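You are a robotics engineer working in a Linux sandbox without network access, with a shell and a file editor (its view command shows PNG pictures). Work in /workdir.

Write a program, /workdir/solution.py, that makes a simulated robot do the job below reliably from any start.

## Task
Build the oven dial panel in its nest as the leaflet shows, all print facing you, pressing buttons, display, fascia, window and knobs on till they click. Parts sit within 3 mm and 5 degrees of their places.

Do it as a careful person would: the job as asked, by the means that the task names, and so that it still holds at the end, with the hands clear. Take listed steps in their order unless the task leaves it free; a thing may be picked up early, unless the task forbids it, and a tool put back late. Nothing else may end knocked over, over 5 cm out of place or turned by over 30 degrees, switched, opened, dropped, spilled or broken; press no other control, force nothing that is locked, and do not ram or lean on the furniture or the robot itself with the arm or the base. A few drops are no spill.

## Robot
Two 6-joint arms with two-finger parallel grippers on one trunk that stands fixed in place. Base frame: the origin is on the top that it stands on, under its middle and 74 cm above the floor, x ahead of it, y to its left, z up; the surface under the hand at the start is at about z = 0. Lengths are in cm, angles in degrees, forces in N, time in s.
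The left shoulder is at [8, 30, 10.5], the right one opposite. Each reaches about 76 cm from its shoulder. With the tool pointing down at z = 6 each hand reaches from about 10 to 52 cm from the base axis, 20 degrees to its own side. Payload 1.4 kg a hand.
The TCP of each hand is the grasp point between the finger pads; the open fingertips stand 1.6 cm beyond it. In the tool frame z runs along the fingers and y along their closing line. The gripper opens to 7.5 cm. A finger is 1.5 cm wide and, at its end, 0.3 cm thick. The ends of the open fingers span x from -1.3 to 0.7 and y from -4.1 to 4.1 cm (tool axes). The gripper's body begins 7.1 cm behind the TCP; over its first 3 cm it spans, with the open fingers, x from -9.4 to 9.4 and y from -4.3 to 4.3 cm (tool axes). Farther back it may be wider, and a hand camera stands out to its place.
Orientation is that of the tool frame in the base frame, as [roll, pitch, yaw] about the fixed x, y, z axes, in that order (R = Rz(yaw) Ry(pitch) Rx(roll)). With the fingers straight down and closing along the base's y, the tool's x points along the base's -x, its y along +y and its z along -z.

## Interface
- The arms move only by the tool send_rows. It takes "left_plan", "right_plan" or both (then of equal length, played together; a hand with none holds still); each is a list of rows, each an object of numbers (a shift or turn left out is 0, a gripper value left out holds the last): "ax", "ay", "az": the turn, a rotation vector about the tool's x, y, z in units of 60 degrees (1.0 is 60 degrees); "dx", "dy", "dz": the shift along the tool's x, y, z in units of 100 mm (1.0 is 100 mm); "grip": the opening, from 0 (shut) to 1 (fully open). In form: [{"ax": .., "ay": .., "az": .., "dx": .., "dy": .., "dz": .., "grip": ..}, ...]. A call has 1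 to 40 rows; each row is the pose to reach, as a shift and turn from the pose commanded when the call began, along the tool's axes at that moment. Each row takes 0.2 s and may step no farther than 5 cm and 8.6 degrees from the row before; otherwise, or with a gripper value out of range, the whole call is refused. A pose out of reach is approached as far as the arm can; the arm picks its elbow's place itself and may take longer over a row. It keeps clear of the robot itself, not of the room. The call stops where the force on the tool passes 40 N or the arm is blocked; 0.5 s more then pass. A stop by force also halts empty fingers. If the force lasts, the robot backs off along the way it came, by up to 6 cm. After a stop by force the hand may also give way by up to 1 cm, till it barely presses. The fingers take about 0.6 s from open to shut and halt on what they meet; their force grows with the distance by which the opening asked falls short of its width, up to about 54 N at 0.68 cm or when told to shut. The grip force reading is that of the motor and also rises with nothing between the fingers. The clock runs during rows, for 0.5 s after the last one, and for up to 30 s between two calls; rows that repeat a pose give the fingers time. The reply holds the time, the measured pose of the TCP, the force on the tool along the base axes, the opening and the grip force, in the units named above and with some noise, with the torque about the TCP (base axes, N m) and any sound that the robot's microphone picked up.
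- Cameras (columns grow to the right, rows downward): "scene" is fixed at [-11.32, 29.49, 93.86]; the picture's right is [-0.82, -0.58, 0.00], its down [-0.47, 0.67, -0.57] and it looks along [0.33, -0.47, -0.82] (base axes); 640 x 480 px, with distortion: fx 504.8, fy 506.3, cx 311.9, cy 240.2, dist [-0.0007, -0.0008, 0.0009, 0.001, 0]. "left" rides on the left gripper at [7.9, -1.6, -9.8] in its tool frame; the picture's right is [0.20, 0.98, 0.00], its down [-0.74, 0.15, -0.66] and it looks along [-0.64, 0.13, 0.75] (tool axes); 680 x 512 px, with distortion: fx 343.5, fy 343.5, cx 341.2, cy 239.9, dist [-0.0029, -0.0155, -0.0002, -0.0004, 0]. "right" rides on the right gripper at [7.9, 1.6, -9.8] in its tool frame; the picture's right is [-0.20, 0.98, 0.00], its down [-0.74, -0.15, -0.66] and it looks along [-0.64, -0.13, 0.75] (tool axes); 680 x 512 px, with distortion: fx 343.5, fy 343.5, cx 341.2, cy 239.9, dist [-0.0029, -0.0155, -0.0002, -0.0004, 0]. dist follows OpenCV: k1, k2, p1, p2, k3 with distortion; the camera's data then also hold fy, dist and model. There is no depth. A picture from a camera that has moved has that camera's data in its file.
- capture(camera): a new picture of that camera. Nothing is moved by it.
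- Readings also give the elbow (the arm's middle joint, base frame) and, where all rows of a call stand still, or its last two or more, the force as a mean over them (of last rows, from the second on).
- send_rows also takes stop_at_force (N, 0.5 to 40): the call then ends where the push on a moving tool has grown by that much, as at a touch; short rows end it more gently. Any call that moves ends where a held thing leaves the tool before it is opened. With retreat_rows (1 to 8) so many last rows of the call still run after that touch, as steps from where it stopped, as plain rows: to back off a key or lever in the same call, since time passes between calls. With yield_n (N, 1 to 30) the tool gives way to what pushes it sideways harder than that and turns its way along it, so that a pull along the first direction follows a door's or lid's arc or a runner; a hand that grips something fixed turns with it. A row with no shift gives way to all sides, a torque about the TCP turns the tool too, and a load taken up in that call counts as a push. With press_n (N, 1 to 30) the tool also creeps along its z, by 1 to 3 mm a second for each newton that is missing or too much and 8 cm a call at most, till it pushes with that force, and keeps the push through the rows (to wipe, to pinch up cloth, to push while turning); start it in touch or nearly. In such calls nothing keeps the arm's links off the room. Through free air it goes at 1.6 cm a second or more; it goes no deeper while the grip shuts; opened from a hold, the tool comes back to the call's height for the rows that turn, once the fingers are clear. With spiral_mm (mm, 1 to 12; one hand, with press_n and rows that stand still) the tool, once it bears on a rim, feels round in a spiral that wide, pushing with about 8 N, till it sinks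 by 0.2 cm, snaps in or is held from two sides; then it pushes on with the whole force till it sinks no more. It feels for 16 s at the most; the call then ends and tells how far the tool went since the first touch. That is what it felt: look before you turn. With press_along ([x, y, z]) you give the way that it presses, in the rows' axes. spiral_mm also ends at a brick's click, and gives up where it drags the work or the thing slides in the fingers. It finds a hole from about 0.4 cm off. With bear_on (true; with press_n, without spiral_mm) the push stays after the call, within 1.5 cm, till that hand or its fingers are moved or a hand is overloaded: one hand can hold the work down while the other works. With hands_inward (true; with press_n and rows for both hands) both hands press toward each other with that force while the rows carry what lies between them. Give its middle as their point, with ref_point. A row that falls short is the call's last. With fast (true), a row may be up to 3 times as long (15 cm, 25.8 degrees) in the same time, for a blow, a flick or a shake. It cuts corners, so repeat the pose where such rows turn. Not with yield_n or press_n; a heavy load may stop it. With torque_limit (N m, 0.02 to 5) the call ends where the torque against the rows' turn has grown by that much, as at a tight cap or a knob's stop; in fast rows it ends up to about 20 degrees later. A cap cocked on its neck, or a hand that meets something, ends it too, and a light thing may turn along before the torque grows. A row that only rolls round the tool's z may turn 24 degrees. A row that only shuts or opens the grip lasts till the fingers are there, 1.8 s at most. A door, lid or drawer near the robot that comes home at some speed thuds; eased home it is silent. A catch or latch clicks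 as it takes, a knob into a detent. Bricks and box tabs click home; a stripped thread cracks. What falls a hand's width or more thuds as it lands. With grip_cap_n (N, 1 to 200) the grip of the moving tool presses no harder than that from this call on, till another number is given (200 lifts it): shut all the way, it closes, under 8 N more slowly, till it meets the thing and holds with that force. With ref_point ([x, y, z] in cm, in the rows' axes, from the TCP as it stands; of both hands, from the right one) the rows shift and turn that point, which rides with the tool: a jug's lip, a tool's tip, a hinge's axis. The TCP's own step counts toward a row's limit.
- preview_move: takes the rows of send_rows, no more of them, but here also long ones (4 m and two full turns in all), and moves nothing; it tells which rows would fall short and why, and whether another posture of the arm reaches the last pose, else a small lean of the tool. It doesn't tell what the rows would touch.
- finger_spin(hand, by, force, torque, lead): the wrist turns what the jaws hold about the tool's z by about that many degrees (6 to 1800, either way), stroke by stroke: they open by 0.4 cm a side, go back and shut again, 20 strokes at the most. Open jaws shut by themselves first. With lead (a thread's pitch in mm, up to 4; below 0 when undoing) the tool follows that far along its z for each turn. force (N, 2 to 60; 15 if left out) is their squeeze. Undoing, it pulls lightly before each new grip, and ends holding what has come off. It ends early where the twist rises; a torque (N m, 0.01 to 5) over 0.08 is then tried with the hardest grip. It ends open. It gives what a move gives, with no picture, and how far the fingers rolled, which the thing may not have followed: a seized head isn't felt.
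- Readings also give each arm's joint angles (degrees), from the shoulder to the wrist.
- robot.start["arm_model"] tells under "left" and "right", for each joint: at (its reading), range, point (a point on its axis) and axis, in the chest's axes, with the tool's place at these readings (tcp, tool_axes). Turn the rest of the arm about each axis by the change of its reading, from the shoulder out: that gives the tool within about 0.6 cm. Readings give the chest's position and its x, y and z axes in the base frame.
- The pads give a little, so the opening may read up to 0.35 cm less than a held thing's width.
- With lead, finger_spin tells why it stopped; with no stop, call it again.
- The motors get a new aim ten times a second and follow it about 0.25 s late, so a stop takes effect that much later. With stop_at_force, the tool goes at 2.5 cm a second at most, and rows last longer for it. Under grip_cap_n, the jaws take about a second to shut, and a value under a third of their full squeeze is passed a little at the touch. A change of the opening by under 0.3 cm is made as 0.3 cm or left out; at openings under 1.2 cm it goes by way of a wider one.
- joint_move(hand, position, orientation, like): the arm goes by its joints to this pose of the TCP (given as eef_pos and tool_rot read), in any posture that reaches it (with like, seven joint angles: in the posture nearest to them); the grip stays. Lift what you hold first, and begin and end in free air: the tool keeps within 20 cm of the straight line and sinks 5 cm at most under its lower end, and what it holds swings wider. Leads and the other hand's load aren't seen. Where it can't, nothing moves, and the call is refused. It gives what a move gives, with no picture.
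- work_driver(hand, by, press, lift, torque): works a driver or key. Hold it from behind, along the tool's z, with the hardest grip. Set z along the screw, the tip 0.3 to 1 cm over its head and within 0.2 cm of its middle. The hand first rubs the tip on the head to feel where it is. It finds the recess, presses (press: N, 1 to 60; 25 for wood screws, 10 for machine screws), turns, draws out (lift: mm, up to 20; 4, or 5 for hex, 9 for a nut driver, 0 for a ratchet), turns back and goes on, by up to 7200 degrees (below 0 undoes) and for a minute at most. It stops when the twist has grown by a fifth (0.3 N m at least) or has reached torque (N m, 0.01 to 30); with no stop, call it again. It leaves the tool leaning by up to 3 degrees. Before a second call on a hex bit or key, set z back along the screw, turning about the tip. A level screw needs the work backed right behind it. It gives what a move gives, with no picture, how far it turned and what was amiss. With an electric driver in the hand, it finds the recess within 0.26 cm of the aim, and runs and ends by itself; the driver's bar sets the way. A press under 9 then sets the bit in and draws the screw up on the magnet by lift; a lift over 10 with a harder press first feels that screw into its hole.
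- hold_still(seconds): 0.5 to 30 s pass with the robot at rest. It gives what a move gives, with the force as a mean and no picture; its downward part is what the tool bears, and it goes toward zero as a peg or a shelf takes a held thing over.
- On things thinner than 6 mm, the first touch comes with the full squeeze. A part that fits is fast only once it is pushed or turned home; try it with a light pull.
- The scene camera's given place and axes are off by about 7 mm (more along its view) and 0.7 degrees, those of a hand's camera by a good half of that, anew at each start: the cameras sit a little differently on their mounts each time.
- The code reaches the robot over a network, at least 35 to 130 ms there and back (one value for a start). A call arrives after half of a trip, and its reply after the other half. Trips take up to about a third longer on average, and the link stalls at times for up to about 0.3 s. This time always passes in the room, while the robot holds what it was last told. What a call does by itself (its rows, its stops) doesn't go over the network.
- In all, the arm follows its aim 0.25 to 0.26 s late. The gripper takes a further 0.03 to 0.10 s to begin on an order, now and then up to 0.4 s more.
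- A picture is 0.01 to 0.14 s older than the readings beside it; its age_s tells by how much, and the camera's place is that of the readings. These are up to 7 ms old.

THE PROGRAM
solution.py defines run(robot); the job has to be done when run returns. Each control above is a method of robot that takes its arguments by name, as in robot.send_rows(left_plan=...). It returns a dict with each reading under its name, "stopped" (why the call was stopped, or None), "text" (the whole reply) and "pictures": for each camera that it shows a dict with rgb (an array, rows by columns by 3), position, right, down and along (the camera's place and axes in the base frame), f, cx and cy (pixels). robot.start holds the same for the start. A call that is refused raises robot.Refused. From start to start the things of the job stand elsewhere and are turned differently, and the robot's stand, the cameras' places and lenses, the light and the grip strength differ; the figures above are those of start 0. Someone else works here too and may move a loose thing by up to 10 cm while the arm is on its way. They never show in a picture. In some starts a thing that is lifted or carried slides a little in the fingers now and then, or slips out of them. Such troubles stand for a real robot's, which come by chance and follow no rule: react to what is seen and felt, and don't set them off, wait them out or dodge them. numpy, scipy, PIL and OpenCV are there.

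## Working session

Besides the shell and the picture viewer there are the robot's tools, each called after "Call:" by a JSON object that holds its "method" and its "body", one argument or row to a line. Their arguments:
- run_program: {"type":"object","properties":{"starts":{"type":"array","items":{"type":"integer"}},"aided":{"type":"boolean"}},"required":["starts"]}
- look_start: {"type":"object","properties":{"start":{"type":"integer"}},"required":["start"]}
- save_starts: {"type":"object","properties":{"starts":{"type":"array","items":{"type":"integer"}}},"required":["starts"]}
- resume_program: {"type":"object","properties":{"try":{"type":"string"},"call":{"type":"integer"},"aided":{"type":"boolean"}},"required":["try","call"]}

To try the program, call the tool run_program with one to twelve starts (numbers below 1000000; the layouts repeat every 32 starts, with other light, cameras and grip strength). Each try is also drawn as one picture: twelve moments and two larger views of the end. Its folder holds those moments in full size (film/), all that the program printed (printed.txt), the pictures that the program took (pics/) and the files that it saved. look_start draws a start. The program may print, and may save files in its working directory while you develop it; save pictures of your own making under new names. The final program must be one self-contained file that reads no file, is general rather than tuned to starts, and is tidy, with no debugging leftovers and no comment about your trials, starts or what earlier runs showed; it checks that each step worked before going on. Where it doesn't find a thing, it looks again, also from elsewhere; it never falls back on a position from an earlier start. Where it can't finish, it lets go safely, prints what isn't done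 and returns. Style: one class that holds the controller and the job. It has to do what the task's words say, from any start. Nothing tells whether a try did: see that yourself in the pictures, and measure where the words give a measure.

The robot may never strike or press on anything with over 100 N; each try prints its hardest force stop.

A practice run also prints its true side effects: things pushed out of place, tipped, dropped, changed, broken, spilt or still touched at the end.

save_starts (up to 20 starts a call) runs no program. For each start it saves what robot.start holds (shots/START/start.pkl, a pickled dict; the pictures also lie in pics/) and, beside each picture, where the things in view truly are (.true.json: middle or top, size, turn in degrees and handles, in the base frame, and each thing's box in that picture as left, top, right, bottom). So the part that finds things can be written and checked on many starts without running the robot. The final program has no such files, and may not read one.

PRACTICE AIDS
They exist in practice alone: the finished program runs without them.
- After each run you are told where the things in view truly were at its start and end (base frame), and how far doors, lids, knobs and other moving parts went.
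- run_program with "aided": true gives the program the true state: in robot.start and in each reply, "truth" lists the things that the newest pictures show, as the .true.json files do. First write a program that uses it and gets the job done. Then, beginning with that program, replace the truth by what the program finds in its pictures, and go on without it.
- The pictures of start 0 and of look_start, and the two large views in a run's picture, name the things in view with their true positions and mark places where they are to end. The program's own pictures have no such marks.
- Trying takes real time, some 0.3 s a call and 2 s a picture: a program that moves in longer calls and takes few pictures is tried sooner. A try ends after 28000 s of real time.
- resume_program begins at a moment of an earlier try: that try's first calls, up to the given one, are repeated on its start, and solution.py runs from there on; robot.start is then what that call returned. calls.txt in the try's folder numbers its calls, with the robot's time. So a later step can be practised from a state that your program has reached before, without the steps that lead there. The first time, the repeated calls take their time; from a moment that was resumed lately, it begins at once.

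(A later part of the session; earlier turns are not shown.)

```bash
cd /workdir; for s in 5 10 16 15; do echo "== $s"; grep "^DROP" runs/023_start$s/log.txt | sed 's/\[//; s/\]//' | awk '{printf "%s z%.0f l%s; ", $2,$5,$7}'; echo; grep "^TRUE" runs/023_start$s/log.txt | python -c "
import sys
for l in sys.stdin:
    _,n,d=l.split(' ',2); d=eval(d); print('#'+n,d['name'].split()[-2 if 'button' in d['name'] else -1],'z%.1f t%d;'%(d['centre'][2],d['tilt']),end=' ')
"; echo; done
```

```text
== 5
spacer z9 l1; spacer z9 l0; spacer z10 l2; spacer z10 l2; red z9 l1; orange z7 l2; yellow z12 l4; white z9 l0; blue z10 l1; green z10 l1; knob z11 l0; knob z9 l4; window z7 l1; display z7 l19; board z9 l10; plate z6 l0; fascia z15 l1; 
#69 plate z1.6 t1; #70 board z1.7 t0; #71 spacer z0.6 t90; #72 spacer z0.9 t0; #73 spacer z1.0 t90; #74 spacer z1.3 t0; #75 red z1.3 t0; #76 orange z1.1 t90; #77 yellow z0.7 t90; #78 white z1.3 t0; #79 blue z0.7 t90; #80 green z1.1 t90; #81 knob z1.3 t0; #82 knob z0.9 t0; #83 display z1.2 t170; #84 fascia z1.7 t0; #85 window z1.5 t19; 
== 10
spacer z9 l3; red z12 l3; orange z8 l2; yellow z11 l2; white z9 l0; blue z10 l2; green z9 l0; knob z9 l0; knob z9 l0; window z9 l1; display z9 l14; board z9 l4; plate z8 l2; fascia z11 l1; 
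#67 plate z2.1 t14; #68 board z2.7 t5; #69 spacer z1.3 t0; #70 spacer z1.3 t0; #71 spacer z0.9 t0; #72 spacer z1.3 t0; #73 red z0.9 t0; #74 orange z0.7 t90; #75 yellow z1.1 t90; #76 white z1.3 t0; #77 blue z0.9 t0; #78 green z1.3 t0; #79 knob z1.3 t0; #80 knob z1.3 t0; #81 fascia z1.7 t0; #82 window z1.4 t0; #83 display z0.7 t180; 
== 16
spacer z7 l1; spacer z9 l0; spacer z8 l2; spacer z10 l1; red z11 l3; orange z10 l0; yellow z7 l2; white z10 l0; blue z9 l0; green z9 l1; knob z9 l0; knob z10 l1; window z10 l0; board z7 l0; plate z9 l0; fascia z11 l0; 
#70 plate z3.2 t18; #71 board z1.7 t0; #72 spacer z1.0 t90; #73 spacer z0.9 t0; #74 spacer z1.3 t0; #75 spacer z0.6 t90; #76 red z0.7 t90; #77 orange z0.9 t0; #78 yellow z0.9 t0; #79 white z0.9 t0; #80 blue z1.3 t180; #81 green z1.3 t0; #82 knob z1.3 t180; #83 knob z0.9 t180; #84 display z1.3 t8; #85 fascia z1.7 t0; 
== 15
spacer z8 l1; spacer z7 l0; spacer z7 l1; spacer z9 l2; red z8 l1; orange z7 l1; yellow z8 l11; white z10 l1; blue z7 l0; green z7 l1; knob z8 l1; window z9 l0; display z27 l3; board z8 l1; plate z5 l1; fascia z11 l1; 
#69 plate z2.2 t4; #70 board z3.1 t0; #71 spacer z0.9 t0; #72 spacer z0.9 t0; #73 spacer z0.9 t0; #74 spacer z0.9 t0; #75 red z0.7 t90; #76 orange z1.3 t0; #77 yellow z0.7 t90; #78 white z1.3 t0; #79 blue z1.3 t0; #80 green z1.3 t0; #81 knob z1.3 t0; #82 knob z1.3 t0; #83 display z0.6 t20; #84 fascia z1.7 t0; 
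```

```bash
cd /workdir; ls; wc -l src/* dev/hooks.py
```

```text
build.sh
dev
pics
runs
shots
solution.py
src
src_old
src_v1
start0
view
  129 src/a_geo.py
  133 src/b_shapes.py
  186 src/c_parts.py
  247 src/d_vision.py
  283 src/e_map.py
  225 src/f_move.py
  210 src/g_plan.py
  268 src/h_job.py
  110 dev/hooks.py
 1791 total
```

```bash
cd /workdir; cat src/a_geo.py src/b_shapes.py src/c_parts.py
```

```text
"""Builds the oven dial panel in its nest.

Lengths are in cm and angles in degrees. Poses are 4 x 4 matrices.
"""
from itertools import cycle, islice, product, takewhile
from types import SimpleNamespace as Record

import cv2
import numpy as np
from scipy.linalg import block_diag
from scipy.spatial.transform import Rotation

# ---------------------------------------------------------------- geometry

X, Y, Z = np.eye(3)


def shift(x=0.0, y=0.0, z=0.0):
    pose = np.eye(4)
    pose[:3, 3] = x, y, z
    return pose


def turn(axis, degrees):
    pose = np.eye(4)
    pose[:3, :3] = cv2.Rodrigues(np.radians(degrees) * np.asarray(axis, float))[0]
    return pose


def inverse(pose):
    result = np.eye(4)
    result[:3, :3] = pose[:3, :3].T
    result[:3, 3] = -pose[:3, :3].T @ pose[:3, 3]
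    return result


def apply(pose, points):
    return np.asarray(points, float) @ pose[:3, :3].T + pose[:3, 3]


def to_pose(twist):
    """Pose from a shift (cm) and a rotation vector (degrees)."""
    return shift(*twist[:3]) @ turn(twist[3:], 1.0)


def to_twist(pose):
    return np.append(pose[:3, 3], Rotation.from_matrix(pose[:3, :3]).as_rotvec(degrees=True))


def adjoint(pose):
    """Maps a small twist in the pose's own frame to the outer frame."""
    rot, (x, y, z) = pose[:3, :3], np.radians(pose[:3, 3])
    result = np.zeros((6, 6))
    result[:3, :3] = result[3:, 3:] = rot
    result[:3, 3:] = np.array([[0, -z, y], [z, 0, -x], [-y, x, 0]]) @ rot
    return result


def spread(*sigmas):
    return np.diag(np.square(sigmas))


def yaw_of(pose):
    return np.degrees(np.arctan2(pose[1, 0], pose[0, 0]))


def lean_of(pose):
    return np.degrees(np.arccos(np.clip(pose[2, 2], -1, 1)))


def unit(vectors):
    return vectors / (np.linalg.norm(vectors, axis=-1, keepdims=True) + 1e-9)


# ---------------------------------------------------------------- the arms

SHOULDER = {"left": np.array([6.0, 30.0, 10.5]), "right": np.array([6.0, -30.0, 10.5])}
JOINT_LOW = np.array([-140.0, -88.0, 20.0, -88.0, -88.0, -118.0])
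JOINT_HIGH = np.array([140.0, 118.0, 175.0, 88.0, 88.0, 118.0])
UPPER_ARM, FOREARM, WRIST = 26.4, (24.5, 0.0, 6.0), 7.4
TOOL = (4.4, 0.0, 16.63)
DOWN = turn(Y, 180)


def joint_frames(hand, q):
    """The frames of the six joints and, last, of the tool."""
    links = (turn(Z, q[0]), shift(x=2) @ turn(Y, q[1]), shift(z=UPPER_ARM) @ turn(Y, q[2] - 90),
             shift(*FOREARM) @ turn(Y, q[3] - 90), shift(z=-WRIST) @ turn(X, q[4]), turn(Z, q[5]),
             DOWN @ shift(*TOOL))
    frames = [shift(*SHOULDER[hand])]
    for link in links:
        frames.append(frames[-1] @ link)
    return frames[1:]


def tool_pose(hand, q):
    return joint_frames(hand, q)[-1]


def joint_twists(frames):
    """How a degree of each joint moves the tool, as twists in the base frame."""
    return np.column_stack([adjoint(frame)[:, axis] for frame, axis in zip(frames, (5, 4, 4, 4, 3, 5))])


def joints_for(hand, pose):
    """Joint angles that give the tool this pose; beyond the arm's length they leave the joints' range."""
    wrist = apply(pose, np.negative(TOOL)) - SHOULDER[hand]
    azimuth = np.degrees(np.arctan2(wrist[1], wrist[0]))
    pitch, side, roll = Rotation.from_matrix((turn(Z, -azimuth) @ pose @ DOWN)[:3, :3]).as_euler("YXZ")
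    out, up = np.hypot(*wrist[:2]) - 2 + WRIST * np.sin(pitch), wrist[2] + WRIST * np.cos(pitch)
    forearm = np.linalg.norm(FOREARM)
    cosine = np.clip((out ** 2 + up ** 2 - UPPER_ARM ** 2 - forearm ** 2) / (2 * UPPER_ARM * forearm), -1, 1)
    bend = np.arccos(cosine)
    shoulder = np.arctan2(out, up) - np.arctan2(forearm * np.sin(bend), UPPER_ARM + forearm * cosine)
    elbow = bend + np.arctan2(FOREARM[2], FOREARM[0])
    return np.append(azimuth, np.degrees([shoulder, elbow, pitch + np.pi - shoulder - elbow, side, roll]))


def read_tool(reply, hand):
    pose = shift(*reply[hand + "_eef_pos"])
    pose[:3, :3] = Rotation.from_euler("xyz", reply[hand + "_tool_rot"], degrees=True).as_matrix()
    return pose


def read_camera(picture):
    pose = shift(*picture["position"])
    pose[:3, :3] = Rotation.from_matrix(np.transpose([picture[k] for k in ("right", "down", "along")])).as_matrix()
    return pose


# ---------------------------------------------------------------- shapes
# A shape is a set of sample points on the edges of convex solids and printed marks. Each sample
# knows the two faces that meet there: their normals, their colours and the way out of each.

ANY = (np.nan,) * 3
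TABLE, BLUE, GREEN, GRIPPER = (112, 158, 192), (48, 78, 140), (36, 92, 70), (42, 45, 47)
BLACK, DARK, GREY, LIGHT = (32, 34, 37), (68, 70, 73), (132, 137, 140), (175, 180, 180)
WHITE, GOLD, BRASS, RED = (205, 212, 208), (165, 145, 70), (90, 65, 15), (165, 48, 44)


def rectangle(x, y, length, width):
    return np.array([x, y]) + np.array([[-1, -1], [1, -1], [1, 1], [-1, 1]]) * [length / 2, width / 2]


def circle(x, y, diameter, corners=24):
    angle = np.arange(corners) * 2 * np.pi / corners
    return np.array([x, y]) + np.column_stack([np.cos(angle), np.sin(angle)]) * diameter / 2


def rounded(length, width, radius):
    return np.vstack([circle(x, y, 2 * radius, 12)[np.arange(3 * k + 6, 3 * k + 10) % 12]
                      for k, (x, y) in enumerate(rectangle(0, 0, length - 2 * radius, width - 2 * radius))])


def edge(start, end, normals, insides, colours, behind, crease=True, spacing=0.25):
    """Samples of the edge between two faces; `insides` holds a point of each face."""
    start, end = np.asarray(start, float), np.asarray(end, float)
    length, along = np.linalg.norm(end - start), unit(end - start)
    count = max(1, int(length / spacing + 0.1337))
    outs = unit(np.cross(along, normals))
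    outs *= np.sign(np.sum(outs * (start - np.asarray(insides)), axis=1, keepdims=True))
    rest = np.concatenate([along, *normals, *outs, *colours, behind, [crease]])
    points = start + np.outer((np.arange(count) + 0.5) / count, end - start)
    return np.hstack([points, np.tile(rest, (count, 1))])


def mark(outline, z, colour, behind):
    """A flat, convex patch that faces up."""
    ring = np.column_stack([outline, np.full(len(outline), z)])
    edges = [edge(a, b, [Z, -Z], [ring.mean(0)] * 2, [colour, colour], behind)
             for a, b in zip(ring, np.roll(ring, -1, 0))]
    return Record(edges=np.vstack(edges), solids=[])


def solid(tiers, colour, side=None, behind=ANY, show="top sides foot"):
    """A convex solid through (outline, height) tiers, from the foot up; `show` names its usable edges."""
    rings = np.array([np.column_stack([outline, np.full(len(outline), z)]) for outline, z in tiers])
    onward, count = np.roll(rings, -1, 1), rings.shape[1]
    walls = unit(np.cross(onward[:-1] - rings[:-1], rings[1:] - rings[:-1]))
    normals = np.concatenate([np.tile(-Z, (1, count, 1)), walls, np.tile(Z, (1, count, 1))])
    middles = np.concatenate([np.tile(rings[0].mean(0), (1, count, 1)),
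                              (rings[:-1] + onward[:-1] + rings[1:] + onward[1:]) / 4,
                              np.tile(rings[-1].mean(0), (1, count, 1))])
    crease, side = side is not None, colour if side is None else side
    edges = [np.zeros((0, 28))]
    for k, i in product(range(len(rings)), range(count)):
        top = k == len(rings) - 1
        if ("top" if k else "foot") in show:
            edges.append(edge(rings[k, i], onward[k, i], normals[[k + 1, k], i], middles[[k + 1, k], i],
                              [colour if top else side, side], behind, crease and top))
        if k and "sides" in show:
            edges.append(edge(rings[k - 1, i], rings[k, i], normals[k, [i - 1, i]], middles[k, [i - 1, i]],
                              [side, side], behind, False, 0.2))
    planes = np.dstack([normals, np.sum(normals * middles, axis=2)]).reshape(-1, 4)
    return Record(edges=np.vstack(edges), solids=[planes[count - 1:1 - count]])


def block(outline, foot, top, *looks, **more):
    return solid([(outline, foot), (outline, top)], *looks, **more)


def bulk(x, y, length, width, foot, top):
    """A box that is in the way but shows no edges."""
    return block(rectangle(x, y, length, width), foot, top, ANY, show="")


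def hollow(shape):
    """The same edges, hiding nothing."""
    return Record(edges=shape.edges, solids=[])


def plain(shape):
    """The same solids, showing no edges."""
    return Record(edges=shape.edges[:0], solids=shape.solids)


def joined(shapes):
    return Record(edges=np.vstack([s.edges for s in shapes]), solids=[p for s in shapes for p in s.solids])


def moved(shape, pose):
    edges, rot = shape.edges.copy(), pose[:3, :3]
    edges[:, :18] = (edges[:, :18].reshape(-1, 3) @ rot.T).reshape(-1, 18)
    edges[:, :3] += pose[:3, 3]
    solids = [np.column_stack([p[:, :3] @ rot.T, p[:, 3] + p[:, :3] @ rot.T @ pose[:3, 3]])
              for p in shape.solids]
    return Record(edges=edges, solids=solids)


def hidden(points, eye, solids):
    """Which points some solid hides from the eye."""
    rays = eye - points
    points = points + 0.04 * unit(rays)
    result = np.zeros(len(points), bool)
    for planes in solids:
        speed, room = rays @ planes[:, :3].T, planes[:, 3] - 0.02 - points @ planes[:, :3].T
        when = room / np.where(speed == 0, 1e-9, speed)
        enter, leave = np.where(speed < 0, when, 0).max(1), np.where(speed >= 0, when, 1).min(1)
        result |= np.maximum(enter, 0) < leave
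    return result


def visible_edges(shape, eye):
    """The samples that the eye sees, with the way across each and the colours on its two sides."""
    edges = shape.edges
    rays = unit(eye - edges[:, :3])
    first, second = np.sum(rays * edges[:, 6:9], 1), np.sum(rays * edges[:, 9:12], 1)
    grazed = (abs(first) < 0.25) & (abs(first + second) < 1e-6)  # marks that are seen from the side
    first, second = first > 0, second > 0
    index = np.flatnonzero(((first != second) | (first & (edges[:, 27] > 0))) & ~grazed)
    index = index[~hidden(edges[index, :3], eye, shape.solids)]
    edges, first, both = edges[index], first[index, None], (first & second)[index, None]
    return Record(index=index, points=edges[:, :3], along=edges[:, 3:6],
                  across=np.where(first, edges[:, 12:15], edges[:, 15:18]),
                  inner=np.where(first, edges[:, 18:21], edges[:, 21:24]),
                  outer=np.where(both, edges[:, 21:24], edges[:, 24:27]))


def distances(points, solids):
    """How far each point lies outside the nearest solid, at least."""
    planes, starts = np.vstack(solids), np.cumsum([0] + [len(planes) for planes in solids[:-1]])
    return np.maximum.reduceat(points @ planes[:, :3].T - planes[:, 3], starts, axis=-1).min(-1)


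# ---------------------------------------------------------------- the things of the job
# In its own frame a thing's x runs along its length and its print reads from -y.

BUTTON_COLOURS = {"red": RED, "orange": (190, 110, 40), "yellow": (200, 184, 52), "white": WHITE,
                  "blue": (52, 92, 172), "green": (45, 135, 70)}
SWITCHES = (-7.7, -5.9, -4.1, 4.1, 5.9, 7.7)
POSTS = tuple(product((-10.0, 10.0), (1.4, -1.4)))
SHAFTS = (-10.6, 10.6)
KEY = (-6.0, 0.8)


def nest_shape():
    guides = [(x, 0, 1.2, 3.6) for x in (-13.6, 13.6)]
    guides += [(x, y, 2.4, 1.2) for x, y in product((-10.75, 10.75), (-3.53, 3.53))]
    bevel = [(rectangle(0, 0, 29.72, 9.43), -0.13), (rectangle(0, 0, 29.6, 9.3), 0)]
    return joined([solid(bevel, LIGHT, None, TABLE, "top foot"), bulk(0, 0, 29.6, 9.3, -0.8, -0.2),
                   mark(rectangle(0, -4.06, 9, 1.26), 0, ANY, ANY),
                   block(circle(*KEY, 0.78, 12), 0, 0.5, RED, None, LIGHT, "sides foot"),
                   *(mark(circle(x, y, 0.82, 12), 0.11, ANY, ANY) for x, y in rectangle(0, 0, 27.88, 7.56)),
                   *(solid([(rectangle(x, y, a, b), 0), (rectangle(x, y, a, b), 0.35),
                            (rectangle(x, y, a - 0.5, b - 0.5), 0.6)], ANY) for x, y, a, b in guides)])


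def plate_shape(ground=None):
    """The plate's rim shows only against a known ground."""
    rims = [hollow(block(rectangle(0, 0, 26, 5.8), 0, 0.8, GREY, None, ground))] if ground else []
    return joined([*rims, bulk(0, 0, 25.9, 5.7, 0, 0.25),
                   *(bulk(0, y, 24, 0.12, 0, 1.15) for y in (-2.55, 2.55)),
                   *(bulk(x, 0, 0.12, 3.9, 0, 1.15) for x in (-12.64, 12.64)),
                   mark(circle(*KEY, 1.81), 0.3, RED, GREY), mark(circle(*KEY, 0.96, 12), 0.3, GREY, RED),
                   *(block(circle(x, y, 0.4, 8), 0.3, 1.2, DARK, None, GREY, "sides foot") for x, y in POSTS),
                   *(bulk(x, y, 0.25, 0.25, 0.3, 2.8) for x, y in POSTS)])


def board_shape():
    pieces = [block(rectangle(0, 0, 24.8, 4.62), -0.17, 0, GREEN, (110, 130, 110)),
              block(rectangle(0, 0.4, 3.8, 0.9), 0, 0.58, BLACK, None, GREEN)]
    for x, y in POSTS:
        pieces += [mark(circle(x, y, 0.85, 12), 0, GOLD, GREEN), mark(circle(x, y, 0.5, 8), 0, BLACK, GOLD)]
    for x in SHAFTS:
        pieces += [block(rectangle(x, 0, 1.4, 1.4), 0, 0.8, LIGHT, None, GREEN, "top"),
                   block(circle(x, 0, 0.88, 12), 0.8, 1.8, ANY, show="sides"),
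                   block(circle(x, 0, 0.6, 12), 1.8, 2.6, ANY, show="sides"), bulk(x, 0, 0.3, 0.3, 2.6, 3.1)]
    for x, colour in zip(SWITCHES, BUTTON_COLOURS.values()):
        pieces += [mark(rectangle(x, -1.15, 1.22, 0.47), 0, colour, GREEN),
                   block(rectangle(x, 0, 1.2, 1.2), 0, 0.4, BLACK, None, GREEN), bulk(x, 0, 0.3, 0.3, 0.4, 1.1)]
    return joined(pieces)


def fascia_shape(holes=()):
    return joined([block(rectangle(0, 0, 26, 5.8), -3.3, 0, BLACK), mark(rectangle(0, 0, 5.2, 2.4), 0, ANY, ANY),
                   mark(rectangle(0, 2.09, 16.9, 0.12), 0, WHITE, BLACK),
                   *(mark(circle(x, 0, 1.09 if x in SHAFTS else 1.55, 16), 0, ANY, ANY) for x in holes)])


def display_shape():
    body, face = rectangle(0, 0, 5.0, 2.2), rectangle(0, 0, 4.84, 2.05)
    return joined([block(body, -0.89, 0, WHITE, show="sides foot"),
                   hollow(solid([(body, -0.89), (face, 0)], BLACK, WHITE, show="top")),
                   block(rectangle(0, 0.4, 3.0, 0.25), -1.4, -0.89, GOLD, show="sides foot"),
                   mark(rectangle(0, 0.2, 3.85, 1.25), 0, WHITE, BLACK),
                   *(mark(circle(x, y, 0.33, 6), 0, BLACK, WHITE)
                     for x, y in product((-1.56, -0.695, 0.695, 1.56), (0.44, -0.03)))])


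def window_shape():
    return joined([block(rectangle(0, 0, 5.8, 3.0), -0.55, 0, LIGHT, DARK, show="top"),
                   mark(rectangle(0, 0, 4.67, 1.87), 0, BLACK, LIGHT)])


def button_shape(colour):
    return block(circle(0, 0, 1.4, 28), -1.8, -0.05, colour)


def spacer_shape():
    return joined([block(circle(0, 0, 1.2, 24), -1.8, 0, GOLD, BRASS),
                   mark(circle(0, 0, 0.5, 12), -0.05, BLACK, GOLD)])


def knob_shape():
    return joined([block(circle(0, 0, 2.8), -1.8, -0.05, BLACK), mark(circle(0, 0, 2.42), 0, LIGHT, BLACK)])


def tray_shape():
    tiers = [(rounded(26.8, 12.27, 0.77), -0.4), (rounded(27, 12.5, 0.77), 0.7)]
    return joined([hollow(solid(tiers, DARK, None, TABLE, "top foot")), bulk(0, 0, 26, 11.5, -0.4, 0),
                   *(bulk(0, y, 26, 0.3, 0, 0.65) for y in (-5.95, 5.95)),
                   *(bulk(x, 0, 0.3, 11.5, 0, 0.65) for x in (-13.2, 13.2))])


def rest_shape():
    return joined([block(rectangle(0, 0, 22, 12.4), -0.3, 0, BLUE, None, TABLE),
                   *(bulk(x, -3, 0.8, 5.6, 0, 1.1) for x in (-6, 6)),
                   *(bulk(x, 3.8, 5.8, 3.2, 0, 0.6) for x in (-4.5, 4.5))])


def finger_shape(opening):
    """The outline that the open fingers show to the hand's camera, in the tool's frame."""
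    corners = np.array([[0.666, 2.387, -5.158], [0.667, 0.756, -1.253], [0.651, 0.379, 0.939], [0.333, 0.031, 1.606],
                        [-0.737, -0.038, 1.182], [-5.124, 0.239, -3.679], [0.696, 0.01, 1.366], [0.696, 0.13, 1.366]])
    edges = []
    for side, (i, count) in product((1, -1), ((0, 30), (1, 16), (3, 6), (4, 40), (6, 4))):
        start, end, inside = (np.array([*corners[i:i + 2], (-0.5, 0.6, -4)]) + [0, opening / 2, 0]) * [1, side, 1]
        start, end = start + (end - start) * 0.08, end + (start - end) * 0.08
        normal = unit(np.cross(end - start, inside - start))
        edges.append(edge(start, end, [normal, -normal], [inside] * 2, [BLACK] * 2, GREY,
                          spacing=np.linalg.norm(end - start) / count))
    return Record(edges=np.vstack(edges), solids=[])


def grips(width, depth, yaws=(0, 180), at=(0.0, 0.0, 0.0), cost=0.0, tilts=(0, 15, 30, 42), rolls=(0,), swings=(0,)):
    """Ways to hold a thing with the fingertips `depth` below the point `at`, tilted about their closing line.

    A grip whose closing line is skew, by a roll or a swing, reaches farther but only serves to move the thing.
    """
    def pose(yaw, roll, tilt):
        return shift(*at) @ shift(z=0.45 - depth) @ turn(Z, yaw) @ turn(X, roll) @ turn(Y, -tilt) @ DOWN @ shift(z=-1.15)

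    angles = (sorted({*some, *np.negative(some)}) for some in (tilts, rolls, swings))
    return [Record(pose=pose(yaw + swing, roll, tilt), shut=pose(yaw + swing / 2, roll / 2, tilt), width=width,
                   tilt=abs(tilt), skew=np.hypot(roll, swing),
                   cost=cost + (min(abs(tilt), 45) / 20) ** 2 + np.hypot(roll, swing) / 3)
            for yaw, tilt, roll, swing in product(yaws, *angles)]


def kind(shape, length, width, low, high, colours, **more):
    """What is known of a kind of thing.

    `low` and `high` bound it along its z; `colours` fill its outline at the z of `face`, but for a `core`.
    A keyed thing has a right way round. It lies `raised` above the table (mean and deviation), perhaps on
    the things named in `lies_on`, and `leans` by about that much round its x and y, unless it lies `flat`.
    A part meets the panel `entry` above its seat, and needs force from the height `tight` on. One that `clicks` is pressed with the fingers `span` apart.
    """
    facts = dict(shape=shape, length=length, width=width, low=low, high=high, colours=colours, core=None, count=1,
                 face=0.0, round=length == width, keyed=False, raised=(0.0, 0.02), leans=(0.1, 0.05), flat=True,
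                 lies_on=(), grips=[], entry=0.0, tight=0.0, clicks=False, rubbed=False, span=0.0, opening=None, stances=[shift(z=-low)],
                 carried=shape, fitted=shape, askew=None)
    return Record(**{**facts, **more})


def small(shape, width, colours, **more):
    return kind(shape, width, width, -1.8, 0.0, colours, raised=(0.3, 0.25), leans=(3.0, 3.0),
                lies_on=("tray", "rest"), grips=grips(width, 1.1, yaws=(0,)), **more)


GROUND = ("nest", "tray", "rest")
SOCKET = (0.0, 0.4, 0.58)
KINDS = {
    "nest": kind(nest_shape(), 29.6, 9.4, -0.8, 0.6, [LIGHT, WHITE], keyed=True),
    "leaflet": kind(bulk(0, 0, 42, 29.7, -14, 0), 42.0, 29.7, -14.0, 0.0, [LIGHT, (215, 215, 205), (150, 152, 145)]),
    "tray": kind(tray_shape(), 27.0, 12.5, -0.4, 0.7, [DARK], face=0.3),
    "rest": kind(rest_shape(), 22.0, 12.4, -0.3, 1.1, [BLUE, GREEN], keyed=True),
    "plate": kind(plate_shape((150, 175, 192)), 26.0, 5.8, 0.0, 2.8, [GREY], keyed=True, face=0.5, raised=(0.0, 0.3),
                  leans=(2.0, 1.0), entry=1.0, carried=plate_shape((175, 185, 192)), fitted=plate_shape(),
                  grips=[g for x in (0, -4, 4) for g in grips(5.8, 0.0, at=(x, 0, 0.2), cost=abs(x) / 3)]),
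    "fascia": kind(fascia_shape(SHAFTS + SWITCHES), 26.0, 5.8, -3.3, 0.0, [BLACK, (45, 50, 55)], keyed=True, face=-1.5,
                   raised=(0.0, 0.3), leans=(2.0, 1.0), entry=0.65, clicks=True, span=4.1, opening=(5.0, 2.2),
                   rubbed=True, fitted=fascia_shape(),
                   grips=[g for x in (0, -4, 4) for g in grips(5.8, 1.9, at=(x, 0, 0), cost=abs(x) / 2)]
                   + grips(5.8, 1.8, rolls=(9, 16))),
    "board": kind(board_shape(), 24.8, 4.6, -0.16, 3.2, [GREEN, (70, 112, 95)], keyed=True, raised=(0.9, 0.8),
                  leans=(7.0, 3.0), flat=False, lies_on=GROUND + ("plate", "fascia"), entry=0.7,
                  grips=grips(3.8, 0.5, (90, 270), SOCKET) + grips(0.9, 0.5, (0, 180), SOCKET, 1.0)),
    "window": kind(window_shape(), 5.8, 3.0, -0.9, 0.0, [GREY, LIGHT], core=(4.67, 1.87, [BLACK, (35, 42, 60)]),
                   raised=(0.8, 0.5), leans=(3.0, 2.0), lies_on=GROUND, entry=0.4, tight=0.15, clicks=True,
                   grips=grips(3.0, 0.45, yaws=(0,)) + grips(5.8, 0.45, yaws=(90,), cost=1.0)),
    "display": kind(display_shape(), 5.0, 2.2, -1.4, 0.0, [BLACK, DARK], core=(3.85, 1.25, [DARK, GREY, LIGHT]),
                    askew=dict(colours=[BLACK, DARK, GREY, LIGHT, WHITE], core=None, face=-0.5), keyed=True,
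                    raised=(0.1, 0.5), leans=(20.0, 6.0), lies_on=GROUND, entry=0.6, tight=0.6, clicks=True,
                    stances=[shift(z=z) @ turn(X, lean) for z, lean in ((1.26, 20), (1.4, 0), (1.4, 35), (1.6, -20))],
                    grips=grips(2.2, 0.65) + grips(2.2, 0.8, rolls=(10, 20))
                    + grips(5.0, 0.7, (90, 270), cost=0.5, tilts=(0, 15, 30, 42, 52, 62, 72), swings=(0, 8, 15))),
    "knob": small(knob_shape(), 2.8, [LIGHT, WHITE], count=2, entry=1.2, clicks=True),
    **{name: small(button_shape(colour), 1.4, [colour, np.multiply(colour, 0.8 if colour is WHITE else 0.55)],
                   face=-0.7, entry=0.7, clicks=True) for name, colour in BUTTON_COLOURS.items()},
    "spacer": small(spacer_shape(), 1.2, [GOLD, BRASS], count=4, face=-0.6, entry=2.5),
}

# The leaflet's steps: each part, what it sits on, and its seat in the nest's frame.
STEPS = [Record(name=name, base=base, seat=shift(*at)) for name, base, at in (
    ("plate", "nest", (0, 0, 0)), *(("spacer", "nest", (x, y, 2.1)) for x, y in POSTS), ("board", "nest", (0, 0, 2.26)),
    *((name, "board", (x, 0, 4.48)) for name, x in zip(BUTTON_COLOURS, SWITCHES)), ("display", "board", (0, 0, 3.71)),
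    ("fascia", "nest", (0, 0, 4.1)), ("window", "nest", (0, 0, 4.8)),
    *(("knob", "board", (x, 0, 6.0)) for x in SHAFTS))]
```

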